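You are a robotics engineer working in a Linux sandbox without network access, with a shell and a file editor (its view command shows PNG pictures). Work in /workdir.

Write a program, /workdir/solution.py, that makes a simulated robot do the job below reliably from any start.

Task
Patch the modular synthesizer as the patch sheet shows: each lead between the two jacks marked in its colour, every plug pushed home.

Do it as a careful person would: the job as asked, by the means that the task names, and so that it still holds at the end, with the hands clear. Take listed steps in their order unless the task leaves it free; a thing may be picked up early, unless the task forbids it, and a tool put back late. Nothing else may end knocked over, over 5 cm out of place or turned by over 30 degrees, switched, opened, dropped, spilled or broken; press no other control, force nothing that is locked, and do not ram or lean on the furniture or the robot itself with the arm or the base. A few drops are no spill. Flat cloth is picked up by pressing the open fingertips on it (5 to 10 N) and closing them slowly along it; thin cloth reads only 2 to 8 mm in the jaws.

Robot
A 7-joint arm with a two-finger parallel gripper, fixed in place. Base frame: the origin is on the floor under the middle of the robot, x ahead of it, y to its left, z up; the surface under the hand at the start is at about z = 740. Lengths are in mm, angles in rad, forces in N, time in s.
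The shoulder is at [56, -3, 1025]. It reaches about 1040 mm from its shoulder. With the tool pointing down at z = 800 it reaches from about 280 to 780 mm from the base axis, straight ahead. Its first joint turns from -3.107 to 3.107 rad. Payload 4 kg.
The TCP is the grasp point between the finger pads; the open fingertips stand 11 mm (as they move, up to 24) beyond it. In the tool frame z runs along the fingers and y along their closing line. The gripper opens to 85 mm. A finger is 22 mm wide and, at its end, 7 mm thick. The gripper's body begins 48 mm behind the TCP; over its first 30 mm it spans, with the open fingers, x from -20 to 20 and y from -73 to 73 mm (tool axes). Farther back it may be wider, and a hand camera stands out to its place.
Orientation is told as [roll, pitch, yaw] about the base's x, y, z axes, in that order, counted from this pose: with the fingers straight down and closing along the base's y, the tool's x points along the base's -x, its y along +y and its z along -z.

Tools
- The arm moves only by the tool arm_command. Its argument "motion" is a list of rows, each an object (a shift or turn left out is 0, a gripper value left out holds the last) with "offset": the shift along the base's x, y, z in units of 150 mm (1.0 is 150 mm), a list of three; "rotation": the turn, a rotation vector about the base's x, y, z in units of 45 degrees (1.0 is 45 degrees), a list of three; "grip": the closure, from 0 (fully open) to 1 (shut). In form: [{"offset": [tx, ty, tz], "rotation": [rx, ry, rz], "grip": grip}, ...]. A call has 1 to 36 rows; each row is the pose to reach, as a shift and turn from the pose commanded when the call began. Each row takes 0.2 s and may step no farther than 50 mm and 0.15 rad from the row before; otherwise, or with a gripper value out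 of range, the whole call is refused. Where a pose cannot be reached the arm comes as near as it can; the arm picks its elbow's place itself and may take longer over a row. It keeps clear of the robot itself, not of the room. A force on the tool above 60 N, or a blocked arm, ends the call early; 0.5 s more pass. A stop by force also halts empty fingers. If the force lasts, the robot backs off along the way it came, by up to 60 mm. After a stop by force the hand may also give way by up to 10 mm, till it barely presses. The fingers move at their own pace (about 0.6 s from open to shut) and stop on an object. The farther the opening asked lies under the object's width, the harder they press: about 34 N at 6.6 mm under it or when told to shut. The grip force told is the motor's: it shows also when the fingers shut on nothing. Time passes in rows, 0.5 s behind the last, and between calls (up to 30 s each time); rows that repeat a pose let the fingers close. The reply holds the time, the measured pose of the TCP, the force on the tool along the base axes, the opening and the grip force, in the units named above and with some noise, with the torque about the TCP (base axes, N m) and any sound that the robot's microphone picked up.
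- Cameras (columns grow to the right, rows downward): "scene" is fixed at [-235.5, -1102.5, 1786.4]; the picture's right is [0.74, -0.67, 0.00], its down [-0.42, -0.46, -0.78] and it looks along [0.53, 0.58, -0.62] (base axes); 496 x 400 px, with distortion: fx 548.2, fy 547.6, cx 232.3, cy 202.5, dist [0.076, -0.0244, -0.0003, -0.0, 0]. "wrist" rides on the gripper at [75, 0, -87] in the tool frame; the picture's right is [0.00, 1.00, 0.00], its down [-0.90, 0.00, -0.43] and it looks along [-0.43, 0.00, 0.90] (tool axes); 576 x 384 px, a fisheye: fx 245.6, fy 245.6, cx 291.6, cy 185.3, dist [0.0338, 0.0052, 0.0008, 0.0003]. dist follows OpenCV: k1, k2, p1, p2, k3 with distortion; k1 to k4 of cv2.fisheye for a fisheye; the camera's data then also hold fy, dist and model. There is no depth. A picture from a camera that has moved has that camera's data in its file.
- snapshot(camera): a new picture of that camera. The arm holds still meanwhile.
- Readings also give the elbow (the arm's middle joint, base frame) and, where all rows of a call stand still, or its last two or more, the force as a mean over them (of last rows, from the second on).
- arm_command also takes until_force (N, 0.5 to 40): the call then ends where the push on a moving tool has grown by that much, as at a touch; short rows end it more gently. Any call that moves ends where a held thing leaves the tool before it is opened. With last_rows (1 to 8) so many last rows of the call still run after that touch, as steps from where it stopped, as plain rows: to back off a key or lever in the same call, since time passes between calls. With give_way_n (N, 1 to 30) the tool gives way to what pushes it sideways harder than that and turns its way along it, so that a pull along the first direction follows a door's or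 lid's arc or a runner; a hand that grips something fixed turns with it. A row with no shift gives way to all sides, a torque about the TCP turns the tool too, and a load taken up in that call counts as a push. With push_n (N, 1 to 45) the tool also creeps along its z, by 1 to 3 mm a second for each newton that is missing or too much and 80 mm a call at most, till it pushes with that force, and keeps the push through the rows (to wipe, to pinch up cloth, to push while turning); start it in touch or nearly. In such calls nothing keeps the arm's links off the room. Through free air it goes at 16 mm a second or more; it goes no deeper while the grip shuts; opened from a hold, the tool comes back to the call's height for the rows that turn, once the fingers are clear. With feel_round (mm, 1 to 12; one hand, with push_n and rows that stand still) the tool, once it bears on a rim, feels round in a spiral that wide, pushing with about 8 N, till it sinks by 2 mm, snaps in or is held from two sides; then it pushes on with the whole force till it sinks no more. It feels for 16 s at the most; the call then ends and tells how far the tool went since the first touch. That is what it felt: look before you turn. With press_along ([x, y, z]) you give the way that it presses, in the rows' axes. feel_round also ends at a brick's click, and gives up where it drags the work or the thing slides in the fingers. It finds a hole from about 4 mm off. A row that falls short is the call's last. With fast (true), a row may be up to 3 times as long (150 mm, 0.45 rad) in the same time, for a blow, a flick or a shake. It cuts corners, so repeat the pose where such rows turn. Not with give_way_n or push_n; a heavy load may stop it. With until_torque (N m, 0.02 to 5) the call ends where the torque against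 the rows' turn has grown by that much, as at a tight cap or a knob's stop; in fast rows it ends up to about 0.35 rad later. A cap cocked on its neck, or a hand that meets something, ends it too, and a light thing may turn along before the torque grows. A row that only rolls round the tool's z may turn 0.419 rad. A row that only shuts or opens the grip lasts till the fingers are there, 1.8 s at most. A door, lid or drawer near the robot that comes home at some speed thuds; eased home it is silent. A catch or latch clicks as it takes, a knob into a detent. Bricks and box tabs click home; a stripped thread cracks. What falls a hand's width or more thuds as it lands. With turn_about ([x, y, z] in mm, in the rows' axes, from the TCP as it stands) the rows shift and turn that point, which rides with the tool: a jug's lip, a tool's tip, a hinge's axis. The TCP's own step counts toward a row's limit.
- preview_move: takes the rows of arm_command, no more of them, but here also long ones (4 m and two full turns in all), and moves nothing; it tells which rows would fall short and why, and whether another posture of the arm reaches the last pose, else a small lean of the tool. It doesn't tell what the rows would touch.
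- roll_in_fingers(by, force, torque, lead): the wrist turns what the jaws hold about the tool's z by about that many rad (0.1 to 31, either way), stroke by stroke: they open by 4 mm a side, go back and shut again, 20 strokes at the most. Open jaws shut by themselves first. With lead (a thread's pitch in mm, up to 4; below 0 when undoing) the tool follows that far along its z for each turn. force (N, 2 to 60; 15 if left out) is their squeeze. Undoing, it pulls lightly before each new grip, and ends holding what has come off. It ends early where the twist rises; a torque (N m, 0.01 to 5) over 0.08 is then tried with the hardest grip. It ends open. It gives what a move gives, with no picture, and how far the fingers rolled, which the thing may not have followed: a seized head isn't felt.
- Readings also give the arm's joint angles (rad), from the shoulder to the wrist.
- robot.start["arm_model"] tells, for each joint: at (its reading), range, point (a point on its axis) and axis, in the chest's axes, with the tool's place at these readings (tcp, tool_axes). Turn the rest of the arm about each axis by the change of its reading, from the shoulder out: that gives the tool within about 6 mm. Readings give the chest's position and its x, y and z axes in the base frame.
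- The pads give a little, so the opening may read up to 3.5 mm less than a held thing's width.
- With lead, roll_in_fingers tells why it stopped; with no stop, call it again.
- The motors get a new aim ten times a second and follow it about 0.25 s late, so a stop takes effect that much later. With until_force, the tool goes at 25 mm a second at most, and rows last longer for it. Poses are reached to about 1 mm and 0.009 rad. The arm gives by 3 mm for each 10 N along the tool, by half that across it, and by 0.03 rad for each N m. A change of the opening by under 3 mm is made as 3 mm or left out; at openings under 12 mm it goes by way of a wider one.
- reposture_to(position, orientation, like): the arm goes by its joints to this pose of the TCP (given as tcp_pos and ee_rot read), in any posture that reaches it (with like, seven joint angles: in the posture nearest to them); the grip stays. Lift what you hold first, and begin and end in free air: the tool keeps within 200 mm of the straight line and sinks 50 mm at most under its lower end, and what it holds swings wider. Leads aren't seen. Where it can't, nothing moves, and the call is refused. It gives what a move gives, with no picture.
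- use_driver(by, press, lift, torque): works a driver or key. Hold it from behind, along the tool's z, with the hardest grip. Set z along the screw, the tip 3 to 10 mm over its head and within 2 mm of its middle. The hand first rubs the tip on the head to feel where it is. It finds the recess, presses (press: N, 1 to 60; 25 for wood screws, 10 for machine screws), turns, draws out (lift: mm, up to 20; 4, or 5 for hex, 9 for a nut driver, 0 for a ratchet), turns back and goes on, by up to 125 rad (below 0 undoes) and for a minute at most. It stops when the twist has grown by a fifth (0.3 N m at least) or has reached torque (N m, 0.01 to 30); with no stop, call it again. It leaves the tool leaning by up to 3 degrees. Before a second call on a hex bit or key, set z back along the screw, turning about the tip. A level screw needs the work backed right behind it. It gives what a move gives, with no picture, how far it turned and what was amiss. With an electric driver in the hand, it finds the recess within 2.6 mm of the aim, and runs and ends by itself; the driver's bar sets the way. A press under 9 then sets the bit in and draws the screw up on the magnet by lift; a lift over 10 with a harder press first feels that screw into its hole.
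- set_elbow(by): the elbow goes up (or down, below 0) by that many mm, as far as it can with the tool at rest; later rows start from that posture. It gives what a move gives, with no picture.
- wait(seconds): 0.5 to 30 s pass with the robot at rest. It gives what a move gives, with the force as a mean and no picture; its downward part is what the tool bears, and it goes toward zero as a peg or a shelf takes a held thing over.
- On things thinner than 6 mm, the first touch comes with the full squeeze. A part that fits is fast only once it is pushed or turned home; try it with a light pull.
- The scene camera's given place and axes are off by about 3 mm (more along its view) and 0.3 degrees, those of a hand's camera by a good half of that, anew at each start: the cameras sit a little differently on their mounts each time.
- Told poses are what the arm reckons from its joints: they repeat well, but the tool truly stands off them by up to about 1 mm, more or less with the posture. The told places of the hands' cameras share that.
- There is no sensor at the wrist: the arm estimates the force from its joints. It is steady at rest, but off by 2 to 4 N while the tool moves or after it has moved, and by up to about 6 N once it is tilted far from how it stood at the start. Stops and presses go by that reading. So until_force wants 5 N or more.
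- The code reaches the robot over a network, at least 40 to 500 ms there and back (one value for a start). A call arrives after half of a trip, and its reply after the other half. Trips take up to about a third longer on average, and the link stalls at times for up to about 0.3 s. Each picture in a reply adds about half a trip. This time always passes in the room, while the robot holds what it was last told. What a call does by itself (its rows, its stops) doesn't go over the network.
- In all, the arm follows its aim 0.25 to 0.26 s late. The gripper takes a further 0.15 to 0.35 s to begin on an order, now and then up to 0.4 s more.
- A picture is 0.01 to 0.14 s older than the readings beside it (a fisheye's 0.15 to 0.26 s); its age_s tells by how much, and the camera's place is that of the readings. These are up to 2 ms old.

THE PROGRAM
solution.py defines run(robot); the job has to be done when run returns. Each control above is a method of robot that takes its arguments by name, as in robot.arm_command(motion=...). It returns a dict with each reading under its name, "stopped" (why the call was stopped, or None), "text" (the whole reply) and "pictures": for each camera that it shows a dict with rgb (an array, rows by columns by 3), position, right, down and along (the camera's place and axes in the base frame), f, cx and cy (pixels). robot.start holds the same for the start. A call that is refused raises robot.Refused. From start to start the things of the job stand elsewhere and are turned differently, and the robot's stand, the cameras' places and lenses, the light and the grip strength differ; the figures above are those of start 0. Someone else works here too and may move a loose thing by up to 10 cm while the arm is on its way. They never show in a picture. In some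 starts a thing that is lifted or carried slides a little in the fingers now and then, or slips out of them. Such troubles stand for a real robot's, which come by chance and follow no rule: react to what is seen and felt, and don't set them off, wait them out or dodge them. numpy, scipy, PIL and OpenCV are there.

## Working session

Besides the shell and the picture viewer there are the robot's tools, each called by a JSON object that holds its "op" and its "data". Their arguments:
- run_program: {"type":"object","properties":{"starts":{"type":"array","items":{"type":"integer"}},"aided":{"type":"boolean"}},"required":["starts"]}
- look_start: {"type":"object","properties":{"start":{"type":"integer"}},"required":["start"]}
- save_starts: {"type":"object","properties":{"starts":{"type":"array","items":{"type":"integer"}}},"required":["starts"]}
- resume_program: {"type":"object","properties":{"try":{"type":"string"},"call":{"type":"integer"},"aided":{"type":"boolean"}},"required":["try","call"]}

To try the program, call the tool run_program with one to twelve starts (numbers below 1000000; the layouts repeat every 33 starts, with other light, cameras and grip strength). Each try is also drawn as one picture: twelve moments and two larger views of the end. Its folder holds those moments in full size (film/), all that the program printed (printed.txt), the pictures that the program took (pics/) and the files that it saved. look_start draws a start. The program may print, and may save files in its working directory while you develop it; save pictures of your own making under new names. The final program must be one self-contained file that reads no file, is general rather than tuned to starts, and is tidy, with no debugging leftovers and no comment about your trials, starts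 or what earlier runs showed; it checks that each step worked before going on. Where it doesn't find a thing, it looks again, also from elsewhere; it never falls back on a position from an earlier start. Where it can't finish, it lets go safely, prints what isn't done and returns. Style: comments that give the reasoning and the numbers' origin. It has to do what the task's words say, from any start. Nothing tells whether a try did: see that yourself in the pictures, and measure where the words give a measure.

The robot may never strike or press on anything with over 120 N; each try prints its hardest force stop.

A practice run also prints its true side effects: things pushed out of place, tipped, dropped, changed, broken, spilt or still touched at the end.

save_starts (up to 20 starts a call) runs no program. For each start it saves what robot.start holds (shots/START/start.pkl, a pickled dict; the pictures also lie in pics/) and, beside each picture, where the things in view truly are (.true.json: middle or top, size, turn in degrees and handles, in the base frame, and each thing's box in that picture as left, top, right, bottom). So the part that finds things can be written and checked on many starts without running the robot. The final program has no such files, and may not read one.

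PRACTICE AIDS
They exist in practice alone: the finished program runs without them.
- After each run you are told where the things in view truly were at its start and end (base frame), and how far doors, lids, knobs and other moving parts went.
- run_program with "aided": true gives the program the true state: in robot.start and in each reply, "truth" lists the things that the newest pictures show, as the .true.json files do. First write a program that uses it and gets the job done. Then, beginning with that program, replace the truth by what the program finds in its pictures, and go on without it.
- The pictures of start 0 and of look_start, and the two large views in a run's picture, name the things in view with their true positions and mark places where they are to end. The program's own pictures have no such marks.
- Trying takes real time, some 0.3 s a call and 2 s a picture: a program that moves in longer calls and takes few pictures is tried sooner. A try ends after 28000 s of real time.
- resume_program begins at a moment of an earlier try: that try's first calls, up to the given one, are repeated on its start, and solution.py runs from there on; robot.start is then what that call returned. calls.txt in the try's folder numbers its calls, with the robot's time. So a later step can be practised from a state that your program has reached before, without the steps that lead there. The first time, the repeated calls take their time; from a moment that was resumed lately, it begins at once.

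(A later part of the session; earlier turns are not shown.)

{"op": "run_program", "data": {"starts": [237,240,244,248,250,253,255,256,259,260,261,241]}}

```text
start 237: the program ran to its end; ended at 1014 s after 489 calls; force stops 0; side effects: none; picture: runs/025_start237/film.png
truly, at the start (base frame, mm): red synthesizer lead middle [557.0, -123.0, 750.0]; red mini jack plug middle [655.0, -199.0, 753.0], turned -135.0 degrees; orange synthesizer lead middle [99.0, -582.0, 750.0]; orange mini jack plug middle [196.0, -658.0, 753.0], turned -135.0 degrees; orange mini jack plug middle [175.0, -679.0, 753.0], turned -135.0 degrees; blue synthesizer lead middle [181.0, -500.0, 750.0]; blue mini jack plug middle [278.0, -576.0, 753.0], turned -135.0 degrees; blue mini jack plug middle [257.0, -597.0, 753.0], turned -135.0 degrees; purple synthesizer lead middle [140.0, -541.0, 750.0]; purple mini jack plug middle [237.0, -617.0, 753.0], turned -135.0 degrees; purple mini jack plug middle [216.0, -638.0, 753.0], turned -135.0 degrees; yellow synthesizer lead middle [599.0, -82.0, 750.0]; yellow mini jack plug middle [696.0, -158.0, 753.0], turned -135.0 degrees; yellow mini jack plug middle [675.0, -179.0, 753.0], turned -135.0 degrees; green synthesizer lead middle [221.0, -459.0, 750.0]; green mini jack plug middle [319.0, -535.0, 753.0], turned -135.0 degrees
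truly, at the end (base frame, mm): red synthesizer lead middle [418.0, -184.0, 788.0]; red mini jack plug middle [475.0, -285.0, 810.0], turned -129.0 degrees; red mini jack plug middle [514.0, -235.0, 844.0], turned -128.0 degrees; orange synthesizer lead middle [311.0, -320.0, 798.0]; orange mini jack plug middle [382.0, -402.0, 844.0], turned -129.0 degrees; orange mini jack plug middle [408.0, -369.0, 844.0], turned -128.0 degrees; blue synthesizer lead middle [333.0, -284.0, 778.0]; blue mini jack plug middle [395.0, -385.0, 810.0], turned -129.0 degrees; blue mini jack plug middle [448.0, -319.0, 810.0], turned -128.0 degrees; purple synthesizer lead middle [302.0, -337.0, 789.0]; purple mini jack plug middle [355.0, -435.0, 844.0], turned -129.0 degrees; purple mini jack plug middle [421.0, -352.0, 810.0], turned -128.0 degrees; yellow synthesizer lead middle [376.0, -237.0, 807.0]; yellow mini jack plug middle [435.0, -335.0, 844.0], turned -128.0 degrees; yellow mini jack plug middle [488.0, -269.0, 844.0], turned -128.0 degrees; green synthesizer lead middle [263.0, -368.0, 778.0]
All 14 plugs are home.

start 240: the program ran to its end; ended at 1082 s after 514 calls; force stops 0; side effects: none; picture: runs/025_start240/film.png
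truly, at the start (base frame, mm): red synthesizer lead middle [112.0, 555.0, 750.0]; red mini jack plug middle [194.0, 649.0, 753.0], turned -48.0 degrees; red mini jack plug middle [214.0, 627.0, 753.0], turned -48.0 degrees; orange synthesizer lead middle [582.0, 99.0, 750.0]; orange mini jack plug middle [658.0, 196.0, 753.0], turned -45.0 degrees; orange mini jack plug middle [679.0, 175.0, 753.0], turned -45.0 degrees; blue synthesizer lead middle [500.0, 181.0, 750.0]; blue mini jack plug middle [576.0, 278.0, 753.0], turned -45.0 degrees; blue mini jack plug middle [597.0, 257.0, 753.0], turned -45.0 degrees; purple synthesizer lead middle [541.0, 140.0, 750.0]; purple mini jack plug middle [617.0, 237.0, 753.0], turned -45.0 degrees; purple mini jack plug middle [638.0, 216.0, 753.0], turned -45.0 degrees; yellow synthesizer lead middle [74.0, 599.0, 750.0]; yellow mini jack plug middle [155.0, 692.0, 753.0], turned -48.0 degrees; yellow mini jack plug middle [175.0, 670.0, 753.0], turned -48.0 degrees; green synthesizer lead middle [459.0, 221.0, 750.0]
truly, at the end (base frame, mm): red synthesizer lead middle [167.0, 429.0, 787.0]; red mini jack plug middle [270.0, 482.0, 810.0], turned -42.0 degrees; red mini jack plug middle [221.0, 524.0, 844.0], turned -41.0 degrees; orange synthesizer lead middle [297.0, 317.0, 798.0]; orange mini jack plug middle [382.0, 383.0, 844.0], turned -41.0 degrees; orange mini jack plug middle [350.0, 411.0, 844.0], turned -41.0 degrees; blue synthesizer lead middle [262.0, 340.0, 778.0]; blue mini jack plug middle [366.0, 397.0, 810.0], turned -41.0 degrees; blue mini jack plug middle [302.0, 453.0, 810.0], turned -41.0 degrees; purple synthesizer lead middle [314.0, 307.0, 788.0]; purple mini jack plug middle [414.0,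 355.0, 844.0], turned -41.0 degrees; purple mini jack plug middle [334.0, 425.0, 810.0], turned -40.0 degrees; yellow synthesizer lead middle [216.0, 385.0, 807.0]; yellow mini jack plug middle [318.0, 439.0, 844.0], turned -42.0 degrees; yellow mini jack plug middle [254.0, 496.0, 844.0], turned -41.0 degrees; green synthesizer lead middle [341.0, 267.0, 778.0]
All 14 plugs are home.

start 244: the program ran to its end; ended at 4033 s after 2543 calls; force stops 0; side effects: none; picture: runs/025_start244/film.png
truly, at the start (base frame, mm): red synthesizer lead middle [429.0, 251.0, 750.0]; red mini jack plug middle [552.0, 269.0, 753.0], turned -89.0 degrees; orange synthesizer lead middle [431.0, -392.0, 750.0]; orange mini jack plug middle [554.0, -377.0, 753.0], turned -90.0 degrees; orange mini jack plug middle [554.0, -407.0, 753.0], turned -90.0 degrees; blue synthesizer lead middle [431.0, -276.0, 750.0]; blue mini jack plug middle [554.0, -261.0, 753.0], turned -90.0 degrees; blue mini jack plug middle [554.0, -291.0, 753.0], turned -90.0 degrees; purple synthesizer lead middle [431.0, -334.0, 750.0]; purple mini jack plug middle [554.0, -319.0, 753.0], turned -90.0 degrees; purple mini jack plug middle [554.0, -349.0, 753.0], turned -90.0 degrees; yellow synthesizer lead middle [428.0, 309.0, 750.0]; yellow mini jack plug middle [551.0, 327.0, 753.0], turned -89.0 degrees; yellow mini jack plug middle [551.0, 297.0, 753.0], turned -89.0 degrees; green synthesizer lead middle [431.0, -218.0, 750.0]; green mini jack plug middle [554.0, -203.0, 753.0], turned -90.0 degrees
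truly, at the end (base frame, mm): red synthesizer lead middle [385.0, 149.0, 789.0]; red mini jack plug middle [491.0, 113.0, 810.0], turned -95.0 degrees; red mini jack plug middle [497.0, 177.0, 844.0], turned -94.0 degrees; orange synthesizer lead middle [344.0, -22.0, 771.0]; orange mini jack plug middle [483.0, 7.0, 844.0], turned -95.0 degrees; orange mini jack plug middle [371.0, -169.0, 747.0], turned -144.0 degrees; blue synthesizer lead middle [375.0, 36.0, 777.0]; blue mini jack plug middle [481.0, -14.0, 810.0], turned -95.0 degrees; blue mini jack plug middle [488.0, 71.0, 810.0], turned 85.0 degrees; purple synthesizer lead middle [379.0, -27.0, 787.0]; purple mini jack plug middle [476.0, -78.0, 844.0], turned -95.0 degrees; purple mini jack plug middle [485.0, 28.0, 810.0], turned -94.0 degrees; yellow synthesizer lead middle [391.0, 143.0, 778.0]; yellow mini jack plug middle [493.0, 270.0, 753.0], turned -45.0 degrees; yellow mini jack plug middle [486.0, 50.0, 844.0], turned -95.0 degrees; green synthesizer lead middle [301.0, -143.0, 753.0]
aim
pink lead, jack 5 from the left: the arm fell short of its aim
pink lead, jack 5 from the left: the arm fell short of its aim
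yellow lead, jack 7 from the left: the arm fell short of its aim
yellow lead, jack 7 from the left: the arm fell short of its aim
green lead, jack 14 from the left: no loose green plug was found
green lead, jack 14 from the left: the arm fell short of its aim
green lead, jack 14 from the left: the arm fell short of its aim
green lead, jack 14 from the left: the arm fell short of its aim
green lead, jack 14 from the left: the arm fell short of its aim
green lead, jack 14 from the left: no room for the fingers at the jack
green lead, jack 12 from the left: no room for the fingers at the jack
green lead, jack 12 from the left: no room for the fingers at the jack
green lead, jack 12 from the left: no room for the fingers at the jack
green lead, jack 12 from the left: the green plug is not where it was seen
green lead, jack 12 from the left: no loose green plug was found
green lead, jack 12 from the left: no loose green plug was found
pink lead, jack 2 from the left: no room for the fingers at the jack
pink lead, jack 2 from the left: no room for the fingers at the jack
pink lead, jack 2 from the left: no room for the fingers at the jack
pink lead, jack 2 from the left: no room for the fingers at the jack
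pink lead, jack 2 from the left: no room for the fingers at the jack
pink lead, jack 2 from the left: no room for the fingers at the jack
pink lead, jack 5 from the left: no loose pink plug was found
pink lead, jack 5 from the left: no loose pink plug was found
pink lead, jack 5 from the left: no loose pink plug was found
pink lead, jack 5 from the left: no loose pink plug was found
pink lead, jack 5 from the left: no loose pink plug was found
pink lead, jack 5 from the left: no loose pink plug was found
green lead, jack 14 from the left: no loose green plug was found
green lead, jack 14 from the left: the fingers closed to 0.0 mm, not on one cable
green lead, jack 14 from the left: no loose green plug was found
green lead, jack 14 from the left: no loose green plug was found
green lead, jack 14 from the left: no loose green plug was found
green lead, jack 14 from the left: no loose green plug was found
Not seen home: green plug in jack 14 from the left, green plug in jack 12 from the left, orange plug in jack 11 from the left, pink plug in jack 2 from the left, pink plug in jack 5 from the left, yellow plug in jack 3 from the left

start 248: the program ran to its end; ended at 943 s after 453 calls; force stops 0; side effects: none; picture: runs/025_start248/film.png
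truly, at the start (base frame, mm): red synthesizer lead middle [624.0, -204.0, 750.0]; red mini jack plug middle [724.0, -276.0, 753.0], turned -133.0 degrees; red mini jack plug middle [704.0, -298.0, 753.0], turned -133.0 degrees; orange synthesizer lead middle [169.0, -653.0, 750.0]; orange mini jack plug middle [267.0, -729.0, 753.0], turned -135.0 degrees; orange mini jack plug middle [245.0, -750.0, 753.0], turned -135.0 degrees; blue synthesizer lead middle [251.0, -571.0, 750.0]; blue mini jack plug middle [349.0, -647.0, 753.0], turned -135.0 degrees; blue mini jack plug middle [327.0, -668.0, 753.0], turned -135.0 degrees; purple synthesizer lead middle [210.0, -612.0, 750.0]; purple mini jack plug middle [308.0, -688.0, 753.0], turned -135.0 degrees; purple mini jack plug middle [286.0, -709.0, 753.0], turned -135.0 degrees; yellow synthesizer lead middle [663.0, -161.0, 750.0]; yellow mini jack plug middle [764.0, -233.0, 753.0], turned -133.0 degrees; yellow mini jack plug middle [743.0, -255.0, 753.0], turned -133.0 degrees; green synthesizer lead middle [292.0, -530.0, 750.0]
truly, at the end (base frame, mm): red synthesizer lead middle [497.0, -265.0, 794.0]; red mini jack plug middle [560.0, -347.0, 810.0], turned 47.0 degrees; red mini jack plug middle [603.0, -300.0, 844.0], turned -132.0 degrees; orange synthesizer lead middle [397.0, -370.0, 797.0]; orange mini jack plug middle [459.0, -458.0, 844.0], turned -132.0 degrees; orange mini jack plug middle [488.0, -426.0, 844.0], turned -132.0 degrees; blue synthesizer lead middle [419.0, -337.0, 778.0]; blue mini jack plug middle [474.0, -442.0, 810.0], turned -132.0 degrees; blue mini jack plug middle [531.0, -379.0, 810.0], turned -132.0 degrees; purple synthesizer lead middle [384.0, -388.0, 789.0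]; purple mini jack plug middle [431.0, -489.0, 844.0], turned -132.0 degrees; purple mini jack plug middle [502.0, -411.0, 810.0], turned -132.0 degrees; yellow synthesizer lead middle [465.0, -291.0, 808.0]; yellow mini jack plug middle [517.0, -395.0, 844.0], turned -133.0 degrees; yellow mini jack plug middle [574.0, -331.0, 844.0], turned -132.0 degrees; green synthesizer lead middle [343.0, -416.0, 778.0]
All 14 plugs are home.

start 250: the program ran to its end; ended at 932 s after 465 calls; force stops 0; side effects: none; picture: runs/025_start250/film.png
truly, at the start (base frame, mm): red synthesizer lead middle [479.0, -115.0, 750.0]; red mini jack plug middle [570.0, -199.0, 753.0], turned -140.0 degrees; red mini jack plug middle [547.0, -218.0, 753.0], turned -140.0 degrees; orange synthesizer lead middle [28.0, -582.0, 750.0]; orange mini jack plug middle [125.0, -658.0, 753.0], turned -135.0 degrees; orange mini jack plug middle [104.0, -679.0, 753.0], turned -135.0 degrees; blue synthesizer lead middle [110.0, -500.0, 750.0]; blue mini jack plug middle [207.0, -576.0, 753.0], turned -135.0 degrees; blue mini jack plug middle [186.0, -597.0, 753.0], turned -135.0 degrees; purple synthesizer lead middle [69.0, -541.0, 750.0]; purple mini jack plug middle [166.0, -617.0, 753.0], turned -135.0 degrees; purple mini jack plug middle [145.0, -638.0, 753.0], turned -135.0 degrees; yellow synthesizer lead middle [524.0, -78.0, 750.0]; yellow mini jack plug middle [614.0, -161.0, 753.0], turned -140.0 degrees; yellow mini jack plug middle [591.0, -181.0, 753.0], turned -140.0 degrees; green synthesizer lead middle [151.0, -459.0, 750.0]
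truly, at the end (base frame, mm): red synthesizer lead middle [364.0, -162.0, 789.0]; red mini jack plug middle [459.0, -218.0, 844.0], turned -134.0 degrees; orange synthesizer lead middle [249.0, -283.0, 798.0]; orange mini jack plug middle [311.0, -371.0, 844.0], turned -134.0 degrees; orange mini jack plug middle [341.0, -341.0, 844.0], turned -134.0 degrees; blue synthesizer lead middle [275.0, -249.0, 777.0]; blue mini jack plug middle [326.0, -356.0, 810.0], turned -134.0 degrees; blue mini jack plug middle [385.0, -295.0, 810.0], turned -134.0 degrees; purple synthesizer lead middle [239.0, -299.0, 787.0]; purple mini jack plug middle [282.0, -402.0, 844.0], turned -134.0 degrees; purple mini jack plug middle [356.0, -325.0, 810.0], turned -134.0 degrees; yellow synthesizer lead middle [320.0, -205.0, 811.0]; yellow mini jack plug middle [370.0, -310.0, 844.0], turned -134.0 degrees; yellow mini jack plug middle [430.0, -249.0, 844.0], turned -134.0 degrees; green synthesizer lead middle [198.0, -323.0, 778.0]; green mini jack plug middle [267.0, -417.0, 810.0], turned -134.0 degrees
All 14 plugs are home.

start 253: the program ran to its end; ended at 1014 s after 442 calls; force stops 0; side effects: none; picture: runs/025_start253/film.png
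truly, at the start (base frame, mm): red synthesizer lead middle [422.0, 350.0, 750.0]; red mini jack plug middle [546.0, 361.0, 753.0], turned -92.0 degrees; red mini jack plug middle [545.0, 331.0, 753.0], turned -92.0 degrees; orange synthesizer lead middle [431.0, -292.0, 750.0]; orange mini jack plug middle [554.0, -277.0, 753.0], turned -90.0 degrees; orange mini jack plug middle [554.0, -307.0, 753.0], turned -90.0 degrees; blue synthesizer lead middle [431.0, -176.0, 750.0]; blue mini jack plug middle [554.0, -161.0, 753.0], turned -90.0 degrees; blue mini jack plug middle [554.0, -191.0, 753.0], turned -90.0 degrees; purple synthesizer lead middle [431.0, -234.0, 750.0]; purple mini jack plug middle [554.0, -219.0, 753.0], turned -90.0 degrees; purple mini jack plug middle [554.0, -249.0, 753.0], turned -90.0 degrees; yellow synthesizer lead middle [424.0, 408.0, 750.0]; yellow mini jack plug middle [547.0, 419.0, 753.0], turned -92.0 degrees; yellow mini jack plug middle [546.0, 389.0, 753.0], turned -92.0 degrees; green synthesizer lead middle [431.0, -118.0, 750.0]
truly, at the end (base frame, mm): red synthesizer lead middle [397.0, 248.0, 788.0]; red mini jack plug middle [505.0, 267.0, 844.0], turned -91.0 degrees; orange synthesizer lead middle [397.0, 78.0, 797.0]; orange mini jack plug middle [502.0, 54.0, 844.0], turned -91.0 degrees; orange mini jack plug middle [503.0, 97.0, 844.0], turned -90.0 degrees; blue synthesizer lead middle [392.0, 119.0, 777.0]; blue mini jack plug middle [503.0, 75.0, 810.0], turned -91.0 degrees; blue mini jack plug middle [504.0, 161.0, 810.0], turned -90.0 degrees; purple synthesizer lead middle [401.0, 57.0, 787.0]; purple mini jack plug middle [502.0, 11.0, 844.0], turned -91.0 degrees; purple mini jack plug middle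 [503.0, 118.0, 810.0], turned -90.0 degrees; yellow synthesizer lead middle [399.0, 185.0, 804.0]; yellow mini jack plug middle [504.0, 139.0, 844.0], turned -91.0 degrees; yellow mini jack plug middle [505.0, 225.0, 844.0], turned -91.0 degrees; green synthesizer lead middle [387.0, 11.0, 778.0]; green mini jack plug middle [502.0, -10.0, 810.0], turned -91.0 degrees
All 14 plugs are home.

start 255: the program ran to its end; ended at 953 s after 511 calls; force stops 0; side effects: none; picture: runs/025_start255/film.png
truly, at the start (base frame, mm): red synthesizer lead middle [558.0, -110.0, 750.0]; red mini jack plug middle [648.0, -194.0, 753.0], turned -140.0 degrees; red mini jack plug middle [625.0, -214.0, 753.0], turned -140.0 degrees; orange synthesizer lead middle [94.0, -593.0, 750.0]; orange mini jack plug middle [199.0, -658.0, 753.0], turned -129.0 degrees; orange mini jack plug middle [180.0, -681.0, 753.0], turned -129.0 degrees; blue synthesizer lead middle [166.0, -502.0, 750.0]; blue mini jack plug middle [272.0, -567.0, 753.0], turned -129.0 degrees; blue mini jack plug middle [253.0, -591.0, 753.0], turned -129.0 degrees; purple synthesizer lead middle [130.0, -548.0, 750.0]; purple mini jack plug middle [235.0, -613.0, 753.0], turned -129.0 degrees; purple mini jack plug middle [216.0, -636.0, 753.0], turned -129.0 degrees; yellow synthesizer lead middle [602.0, -73.0, 750.0]; yellow mini jack plug middle [692.0, -157.0, 753.0], turned -140.0 degrees; yellow mini jack plug middle [669.0, -176.0, 753.0], turned -140.0 degrees; green synthesizer lead middle [203.0, -457.0, 750.0]
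truly, at the end (base frame, mm): red synthesizer lead middle [437.0, -170.0, 787.0]; red mini jack plug middle [485.0, -275.0, 810.0], turned -134.0 degrees; red mini jack plug middle [529.0, -228.0, 844.0], turned -133.0 degrees; orange synthesizer lead middle [322.0, -294.0, 797.0]; orange mini jack plug middle [382.0, -383.0, 844.0], turned -134.0 degrees; orange mini jack plug middle [412.0, -352.0, 844.0], turned -133.0 degrees; blue synthesizer lead middle [344.0, -261.0, 778.0]; blue mini jack plug middle [397.0, -368.0, 810.0], turned -134.0 degrees; blue mini jack plug middle [456.0, -306.0, 810.0], turned -133.0 degrees; purple synthesizer lead middle [310.0, -312.0, 787.0]; purple mini jack plug middle [353.0, -414.0, 844.0], turned -134.0 degrees; purple mini jack plug middle [426.0, -337.0, 810.0], turned -133.0 degrees; yellow synthesizer lead middle [391.0, -217.0, 807.0]; yellow mini jack plug middle [441.0, -321.0, 844.0], turned -135.0 degrees; yellow mini jack plug middle [500.0, -259.0, 844.0], turned -133.0 degrees; green synthesizer lead middle [269.0, -336.0, 778.0]
green lead, jack 12 from the left: stopped in row 4: the held thing left the tool; the commanded pose is now the measured one
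All 14 plugs are home.

start 256: the program ran to its end; ended at 878 s after 439 calls; force stops 0; side effects: none; picture: runs/025_start256/film.png
truly, at the start (base frame, mm): red synthesizer lead middle [487.0, -123.0, 750.0]; red mini jack plug middle [584.0, -199.0, 753.0], turned -135.0 degrees; red mini jack plug middle [563.0, -220.0, 753.0], turned -135.0 degrees; orange synthesizer lead middle [33.0, -576.0, 750.0]; orange mini jack plug middle [126.0, -658.0, 753.0], turned -138.0 degrees; orange mini jack plug middle [103.0, -678.0, 753.0], turned -138.0 degrees; blue synthesizer lead middle [120.0, -499.0, 750.0]; blue mini jack plug middle [212.0, -581.0, 753.0], turned -138.0 degrees; blue mini jack plug middle [190.0, -601.0, 753.0], turned -138.0 degrees; purple synthesizer lead middle [77.0, -538.0, 750.0]; purple mini jack plug middle [169.0, -620.0, 753.0], turned -138.0 degrees; purple mini jack plug middle [147.0, -640.0, 753.0], turned -138.0 degrees; yellow synthesizer lead middle [528.0, -82.0, 750.0]; yellow mini jack plug middle [625.0, -158.0, 753.0], turned -135.0 degrees; yellow mini jack plug middle [604.0, -179.0, 753.0], turned -135.0 degrees; green synthesizer lead middle [163.0, -461.0, 750.0]
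truly, at the end (base frame, mm): red synthesizer lead middle [374.0, -172.0, 788.0]; red mini jack plug middle [426.0, -271.0, 810.0], turned -136.0 degrees; red mini jack plug middle [471.0, -226.0, 844.0], turned -135.0 degrees; orange synthesizer lead middle [262.0, -285.0, 797.0]; orange mini jack plug middle [320.0, -376.0, 844.0], turned -135.0 degrees; orange mini jack plug middle [350.0, -346.0, 844.0], turned -135.0 degrees; blue synthesizer lead middle [287.0, -252.0, 777.0]; blue mini jack plug middle [335.0, -361.0, 810.0], turned -136.0 degrees; blue mini jack plug middle [395.0, -301.0, 810.0], turned -135.0 degrees; purple synthesizer lead middle [249.0, -303.0, 787.0]; purple mini jack plug middle [289.0, -406.0, 844.0], turned -135.0 degrees; purple mini jack plug middle [365.0, -331.0, 810.0], turned -135.0 degrees; yellow synthesizer lead middle [335.0, -210.0, 806.0]; yellow mini jack plug middle [380.0, -316.0, 844.0], turned -136.0 degrees; yellow mini jack plug middle [441.0, -256.0, 844.0], turned -135.0 degrees; green synthesizer lead middle [208.0, -325.0, 778.0]
All 14 plugs are home.

start 259: the program ran to its end; ended at 1171 s after 504 calls; force stops 0; side effects: none; picture: runs/025_start259/film.png
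truly, at the start (base frame, mm): red synthesizer lead middle [557.0, -123.0, 750.0]; red mini jack plug middle [655.0, -199.0, 753.0], turned -135.0 degrees; red mini jack plug middle [634.0, -220.0, 753.0], turned -135.0 degrees; orange synthesizer lead middle [105.0, -591.0, 750.0]; orange mini jack plug middle [205.0, -664.0, 753.0], turned -133.0 degrees; orange mini jack plug middle [184.0, -686.0, 753.0], turned -133.0 degrees; blue synthesizer lead middle [185.0, -506.0, 750.0]; blue mini jack plug middle [284.0, -579.0, 753.0], turned -133.0 degrees; blue mini jack plug middle [264.0, -601.0, 753.0], turned -133.0 degrees; purple synthesizer lead middle [145.0, -549.0, 750.0]; purple mini jack plug middle [245.0, -622.0, 753.0], turned -133.0 degrees; purple mini jack plug middle [224.0, -643.0, 753.0], turned -133.0 degrees; yellow synthesizer lead middle [599.0, -82.0, 750.0]; yellow mini jack plug middle [696.0, -158.0, 753.0], turned -135.0 degrees; yellow mini jack plug middle [675.0, -179.0, 753.0], turned -135.0 degrees; green synthesizer lead middle [224.0, -464.0, 750.0]
truly, at the end (base frame, mm): red synthesizer lead middle [457.0, -172.0, 788.0]; red mini jack plug middle [502.0, -279.0, 810.0], turned -136.0 degrees; red mini jack plug middle [548.0, -234.0, 844.0], turned -135.0 degrees; orange synthesizer lead middle [336.0, -294.0, 798.0]; orange mini jack plug middle [396.0, -384.0, 844.0], turned -135.0 degrees; orange mini jack plug middle [427.0, -354.0, 844.0], turned -135.0 degrees; blue synthesizer lead middle [364.0, -260.0, 777.0]; blue mini jack plug middle [412.0, -369.0, 810.0], turned -135.0 degrees; blue mini jack plug middle [472.0, -309.0, 810.0], turned -135.0 degrees; purple synthesizer lead middle [326.0, -311.0, 787.0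]; purple mini jack plug middle [366.0, -414.0, 844.0], turned -135.0 degrees; purple mini jack plug middle [442.0, -339.0, 810.0], turned -135.0 degrees; yellow synthesizer lead middle [414.0, -218.0, 804.0]; yellow mini jack plug middle [457.0, -324.0, 844.0], turned -136.0 degrees; yellow mini jack plug middle [517.0, -264.0, 844.0], turned -135.0 degrees; green synthesizer lead middle [285.0, -333.0, 778.0]
blue lead, jack 10 from the left: stopped in row 5: the held thing left the tool; the commanded pose is now the measured one
red lead, jack 1 from the left: stopped in row 6: the held thing left the tool; the commanded pose is now the measured one
All 14 plugs are home.

start 260: the program ran to its end; ended at 1071 s after 487 calls; force stops 0; side effects: none; picture: runs/025_start260/film.png
truly, at the start (base frame, mm): red synthesizer lead middle [481.0, 257.0, 750.0]; red mini jack plug middle [604.0, 272.0, 753.0], turned -90.0 degrees; red mini jack plug middle [604.0, 242.0, 753.0], turned -90.0 degrees; orange synthesizer lead middle [492.0, -393.0, 750.0]; orange mini jack plug middle [615.0, -374.0, 753.0], turned -89.0 degrees; orange mini jack plug middle [615.0, -404.0, 753.0], turned -89.0 degrees; blue synthesizer lead middle [489.0, -276.0, 750.0]; blue mini jack plug middle [612.0, -258.0, 753.0], turned -89.0 degrees; blue mini jack plug middle [612.0, -288.0, 753.0], turned -89.0 degrees; purple synthesizer lead middle [491.0, -335.0, 750.0]; purple mini jack plug middle [613.0, -316.0, 753.0], turned -89.0 degrees; purple mini jack plug middle [614.0, -346.0, 753.0], turned -89.0 degrees; yellow synthesizer lead middle [482.0, 315.0, 750.0]; yellow mini jack plug middle [604.0, 330.0, 753.0], turned -90.0 degrees; yellow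 mini jack plug middle [604.0, 300.0, 753.0], turned -90.0 degrees; green synthesizer lead middle [488.0, -219.0, 750.0]
truly, at the end (base frame, mm): red synthesizer lead middle [448.0, 158.0, 788.0]; red mini jack plug middle [555.0, 115.0, 810.0], turned -90.0 degrees; red mini jack plug middle [555.0, 179.0, 844.0], turned -90.0 degrees; orange synthesizer lead middle [451.0, -12.0, 797.0]; orange mini jack plug middle [556.0, -34.0, 844.0], turned -90.0 degrees; orange mini jack plug middle [556.0, 8.0, 844.0], turned -89.0 degrees; blue synthesizer lead middle [445.0, 29.0, 777.0]; blue mini jack plug middle [556.0, -13.0, 810.0], turned -90.0 degrees; blue mini jack plug middle [556.0, 72.0, 810.0], turned -89.0 degrees; purple synthesizer lead middle [455.0, -33.0, 787.0]; purple mini jack plug middle [557.0, -77.0, 844.0], turned -90.0 degrees; purple mini jack plug middle [556.0, 30.0, 810.0], turned -89.0 degrees; yellow synthesizer lead middle [450.0, 94.0, 804.0]; yellow mini jack plug middle [556.0, 51.0, 844.0], turned -90.0 degrees; yellow mini jack plug middle [555.0, 136.0, 844.0], turned -90.0 degrees; green synthesizer lead middle [442.0, -79.0, 778.0]
All 14 plugs are home.

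start 261: the program ran to its end; ended at 1242 s after 524 calls; force stops 0; side effects: none; picture: runs/025_start261/film.png
truly, at the start (base frame, mm): red synthesizer lead middle [431.0, 257.0, 750.0]; red mini jack plug middle [554.0, 272.0, 753.0], turned -90.0 degrees; red mini jack plug middle [554.0, 242.0, 753.0], turned -90.0 degrees; orange synthesizer lead middle [422.0, -392.0, 750.0]; orange mini jack plug middle [545.0, -376.0, 753.0], turned -89.0 degrees; orange mini jack plug middle [545.0, -406.0, 753.0], turned -89.0 degrees; blue synthesizer lead middle [421.0, -276.0, 750.0]; blue mini jack plug middle [544.0, -260.0, 753.0], turned -89.0 degrees; blue mini jack plug middle [544.0, -290.0, 753.0], turned -89.0 degrees; purple synthesizer lead middle [422.0, -334.0, 750.0]; purple mini jack plug middle [544.0, -318.0, 753.0], turned -89.0 degrees; purple mini jack plug middle [545.0, -348.0, 753.0], turned -89.0 degrees; yellow synthesizer lead middle [432.0, 315.0, 750.0]; yellow mini jack plug middle [554.0, 330.0, 753.0], turned -90.0 degrees; yellow mini jack plug middle [554.0, 300.0, 753.0], turned -90.0 degrees; green synthesizer lead middle [421.0, -219.0, 750.0]
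truly, at the end (base frame, mm): red synthesizer lead middle [388.0, 131.0, 788.0]; red mini jack plug middle [495.0, 109.0, 810.0], turned -87.0 degrees; red mini jack plug middle [491.0, 173.0, 844.0], turned -87.0 degrees; orange synthesizer lead middle [396.0, -22.0, 797.0]; orange mini jack plug middle [502.0, -40.0, 844.0], turned -87.0 degrees; orange mini jack plug middle [500.0, 3.0, 844.0], turned -86.0 degrees; blue synthesizer lead middle [388.0, 16.0, 778.0]; blue mini jack plug middle [501.0, -19.0, 810.0], turned -87.0 degrees; blue mini jack plug middle [497.0, 66.0, 810.0], turned -87.0 degrees; purple synthesizer lead middle [400.0, -43.0, 787.0]; purple mini jack plug middle [504.0, -82.0, 844.0], turned -87.0 degrees; purple mini jack plug middle [499.0, 24.0, 810.0], turned -86.0 degrees; yellow synthesizer lead middle [388.0, 83.0, 807.0]; yellow mini jack plug middle [498.0, 45.0, 844.0], turned -87.0 degrees; yellow mini jack plug middle [493.0, 130.0, 844.0], turned -87.0 degrees; green synthesizer lead middle [390.0, -92.0, 778.0]
All 14 plugs are home.

start 241: the program ran to its end; ended at 1022 s after 474 calls; force stops 0; side effects: none; picture: runs/025_start241/film.png
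truly, at the start (base frame, mm): red synthesizer lead middle [493.0, -124.0, 750.0]; red mini jack plug middle [588.0, -204.0, 753.0], turned -137.0 degrees; red mini jack plug middle [566.0, -224.0, 753.0], turned -137.0 degrees; orange synthesizer lead middle [28.0, -582.0, 750.0]; orange mini jack plug middle [125.0, -658.0, 753.0], turned -135.0 degrees; orange mini jack plug middle [104.0, -679.0, 753.0], turned -135.0 degrees; blue synthesizer lead middle [110.0, -500.0, 750.0]; blue mini jack plug middle [207.0, -576.0, 753.0], turned -135.0 degrees; blue mini jack plug middle [186.0, -597.0, 753.0], turned -135.0 degrees; purple synthesizer lead middle [69.0, -541.0, 750.0]; purple mini jack plug middle [166.0, -617.0, 753.0], turned -135.0 degrees; purple mini jack plug middle [145.0, -638.0, 753.0], turned -135.0 degrees; yellow synthesizer lead middle [536.0, -85.0, 750.0]; yellow mini jack plug middle [630.0, -164.0, 753.0], turned -137.0 degrees; yellow mini jack plug middle [608.0, -185.0, 753.0], turned -137.0 degrees; green synthesizer lead middle [151.0, -459.0, 750.0]
truly, at the end (base frame, mm): red synthesizer lead middle [381.0, -184.0, 789.0]; red mini jack plug middle [436.0, -281.0, 810.0], turned -133.0 degrees; red mini jack plug middle [479.0, -234.0, 844.0], turned -133.0 degrees; orange synthesizer lead middle [274.0, -301.0, 798.0]; orange mini jack plug middle [335.0, -391.0, 844.0], turned -133.0 degrees; orange mini jack plug middle [364.0, -360.0, 844.0], turned -132.0 degrees; blue synthesizer lead middle [295.0, -270.0, 778.0]; blue mini jack plug middle [349.0, -375.0, 810.0], turned -133.0 degrees; blue mini jack plug middle [407.0, -313.0, 810.0], turned -132.0 degrees; purple synthesizer lead middle [260.0, -320.0, 789.0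]; purple mini jack plug middle [306.0, -422.0, 844.0], turned -133.0 degrees; purple mini jack plug middle [378.0, -344.0, 810.0], turned -132.0 degrees; yellow synthesizer lead middle [342.0, -224.0, 808.0]; yellow mini jack plug middle [392.0, -328.0, 844.0], turned -133.0 degrees; yellow mini jack plug middle [450.0, -266.0, 844.0], turned -133.0 degrees; green synthesizer lead middle [219.0, -348.0, 778.0]
All 14 plugs are home.
```

```bash
cd /workdir; R=runs/025_start244; grep -c "fell short" $R/log.txt; grep -n "TROUBLE" $R/log.txt | head -8; n=$(grep -n "TROUBLE" $R/log.txt | head -1 | cut -d: -f1); sed -n "1,$((n+22))p" $R/log.txt | grep -v "^notes" | tail -50 | cut -c1-330
```

```text
25
68:TROUBLE the green plug did not find its jack
118:TROUBLE the arm fell short of its aim
124:TROUBLE the arm fell short of its aim
130:TROUBLE the arm fell short of its aim
136:TROUBLE the arm fell short of its aim
142:TROUBLE the arm fell short of its aim
190:TROUBLE no loose green plug was found
196:TROUBLE the robot refused a move: it found no way there; nothing moved
found green [225.  11. 754.] h4 p0 [258. -23. 754.] h11 p0
   t=104.8 p=[459.1, -196.9, 929.1] f=[-0.5, -1.1, 0.7] w=17.9 j=[-0.8, 0.4, -0.4, 1.8, 0.1, 0.8, 0.4]  
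   t=107.5 p=[459.5, -197.1, 815.5] f=[0.8, 0.7, 1.1] w=17.9 j=[-0.7, 0.6, -0.3, 2.0, 0.2, 0.4, 0.3]  
hover moved 0.9 m0.98
   t=109.4 p=[457.9, -196.3, 783.6] f=[-0.3, 0.2, 0.8] w=17.9 j=[-0.7, 0.6, -0.2, 2.0, 0.2, 0.3, 0.3]  
   t=111.2 p=[458.1, -197.8, 771.6] f=[-0.1, -1.2, 1.6] w=17.9 j=[-0.7, 0.7, -0.2, 2.0, 0.2, 0.3, 0.3] stopped in row 7: the force on the tool changed by as much as was asked; the commanded pose now lies on the row's line, as far along as the tool got stopped in row 7: the force on the tool changed by as much as was asked; the c
   t=112.0 p=[457.7, -195.9, 771.6] f=[0.7, -0.7, 1.9] w=17.9 j=[-0.7, 0.7, -0.2, 2.0, 0.2, 0.3, 0.3]  
   t=113.1 p=[457.6, -195.9, 771.6] f=[0.9, -0.9, 1.8] w=10.2 j=[-0.7, 0.7, -0.2, 2.0, 0.2, 0.3, 0.3]  mean force: [0.76, -0.9, 1.83]
picked w=10.2 touch 747.5 r -2.4 m [ 3.8  0.8 21.5] tilt 10
   t=115.3 p=[422.7, -192.4, 929.6] f=[-0.3, -1.0, 1.3] w=10.2 j=[-0.8, 0.3, -0.4, 2.0, 0.0, 0.7, 0.5]  
   t=117.2 p=[358.0, -71.5, 928.8] f=[-0.5, -1.2, 0.3] w=10.2 j=[-0.7, 0.1, -0.4, 2.3, -0.0, 0.7, 0.2]  
case 0.91 [496.7  27.2] -5.00
slip 0.3 w=10.2
room 3.0 lean [10.  0.]
   t=118.9 p=[441.0, -96.4, 914.1] f=[0.6, -0.6, 0.3] w=10.2 j=[-0.6, 0.3, -0.4, 2.0, 0.1, 0.7, 0.0]  
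   t=123.4 p=[445.3, -96.9, 831.1] f=[1.0, -0.2, 0.7] w=10.2 j=[-0.5, 0.5, -0.3, 2.1, 0.3, 0.4, -0.1]  
   t=137.7 p=[455.3, -98.8, 825.1] f=[0.5, -1.1, -0.4] w=10.9 j=[-0.4, 0.5, -0.2, 2.1, 0.3, 0.5, -0.1] stopped in row 1: it sank and bears again, or is held from two sides; the commanded pose is now the measured one mean force: [-7.23, -0.09, 1.65] the tool went since the first touch: [4.9, -1.4, -5.7] stopped in row 1: it sank 
felt 6 depth 4.4 off [ 1.7 -4.4 -7.9] 
   t=140.4 p=[440.1, -96.3, 929.3] f=[-0.2, -1.1, 0.7] w=10.9 j=[-0.6, 0.3, -0.4, 2.0, 0.1, 0.7, 0.1]  
   t=142.0 p=[358.5, -71.2, 929.3] f=[-0.3, -0.6, -0.2] w=10.9 j=[-0.7, 0.1, -0.4, 2.2, -0.0, 0.7, 0.2]  
case 0.91 [496.9  27.1] -4.90
slip -0.7 w=10.9
room 3.0 lean [10.  0.]
   t=143.7 p=[442.3, -97.2, 913.0] f=[0.0, -0.8, -0.6] w=10.2 j=[-0.6, 0.3, -0.4, 2.0, 0.1, 0.7, 0.1]  
   t=148.2 p=[447.5, -97.9, 830.5] f=[-0.4, -1.0, 1.8] w=10.2 j=[-0.5, 0.5, -0.3, 2.1, 0.3, 0.4, -0.1]  
   t=165.5 p=[455.5, -98.4, 822.1] f=[-8.6, 2.2, 1.1] w=10.2 j=[-0.4, 0.5, -0.2, 2.1, 0.3, 0.4, -0.1]  mean force: [-7.29, -0.43, 1.21] the tool went since the first touch: [4.0, -0.4, -8.4]
felt 6 depth 3.5 off [  1.6  -3.5 -10.2] 
   t=168.3 p=[446.0, -98.2, 931.0] f=[1.3, -1.0, -0.3] w=10.2 j=[-0.6, 0.3, -0.4, 2.0, 0.1, 0.7, 0.1]  
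TROUBLE the green plug did not find its jack
   t=171.6 p=[462.5, -199.0, 799.5] f=[0.9, 0.7, 1.2] w=10.2 j=[-0.7, 0.6, -0.3, 2.0, 0.2, 0.4, 0.3]  
   t=173.6 p=[463.0, -199.1, 781.5] f=[0.1, -1.4, 2.4] w=10.2 j=[-0.7, 0.7, -0.2, 2.0, 0.2, 0.3, 0.3] stopped in row 6: the force on the tool changed by as much as was asked; the commanded pose now lies on the row's line, as far along as the tool got stopped in row 6: the force on the tool changed by as much as was asked; the co
   t=174.8 p=[462.9, -199.3, 781.7] f=[-0.5, -1.4, 1.3] w=17.6 j=[-0.7, 0.7, -0.2, 2.0, 0.2, 0.3, 0.3]  mean force: [-0.17, -1.38, 1.6]
   t=176.5 p=[463.1, -198.7, 929.3] f=[0.2, -1.7, -0.3] w=17.6 j=[-0.8, 0.4, -0.4, 1.8, 0.1, 0.8, 0.4]  
   t=177.3 p=[462.7, -198.7, 928.9] f=[0.6, -1.8, 0.0] w=17.6 j=[-0.8, 0.4, -0.4, 1.8, 0.1, 0.8, 0.4]  mean force: [0.64, -1.73, -0.07]
   t=178.0 p=[462.7, -198.6, 928.8] f=[0.7, -1.7, 0.0] w=17.6 j=[-0.8, 0.4, -0.4, 1.8, 0.1, 0.8, 0.4]  mean force: [0.66, -1.75, -0.07]
   t=179.8 p=[357.4, -89.4, 928.7] f=[0.9, -0.6, 0.5] w=17.6 j=[-0.7, 0.1, -0.4, 2.2, -0.0, 0.7, 0.2]  
case 0.91 [497.7  26.1] -4.96
gap 6 None 0.39
   t=181.4 p=[356.5, -115.8, 929.6] f=[0.5, -1.1, -0.5] w=17.6 j=[-0.8, 0.1, -0.4, 2.2, -0.0, 0.7, 0.4]  
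case 0.91 [497.   27.5] -4.87
gap 6 None 0.39
   t=183.3 p=[360.4, -64.7, 928.8] f=[0.6, -1.1, 0.2] w=17.6 j=[-0.7, 0.1, -0.4, 2.2, 0.0, 0.7, 0.1]  
case 0.91 [496.5  27.7] -4.94
gap 6 None 0.40
   t=185.7 p=[388.9, -91.9, 936.1] f=[0.0, -0.1, 0.8] w=84.8 j=[-0.7, 0.1, -0.4, 2.1, 0.0, 0.7, 0.2]  
   t=187.7 p=[458.5, -213.5, 936.4] f=[-0.1, -0.2, 1.5] w=84.8 j=[-0.8, 0.4, -0.4, 1.8, 0.1, 0.8, 0.3]  
   t=189.6 p=[368.8, -320.2, 936.2] f=[0.2, -0.8, 1.0] w=84.8 j=[-1.1, 0.4, -0.3, 1.8, 0.0, 0.8, 0.7]  
   t=194.9 p=[171.5, -313.7, 936.1] f=[-1.4, -0.5, 0.2] w=84.8 j=[-1.7, 0.2, -0.3, 2.1, -0.1, 0.8, 1.4]  
   t=196.7 p=[261.5, -205.7, 936.0] f=[0.7, -0.1, 0.2] w=84.8 j=[-1.4, 0.0, -0.5, 2.2, -0.2, 0.8, 1.0]  
   t=198.6 p=[219.0, -112.9, 936.5] f=[0.7, -1.3, 0.7] w=84.8 j=[-1.4, -0.3, -0.5, 2.5, -0.3, 0.8, 1.1]  
```

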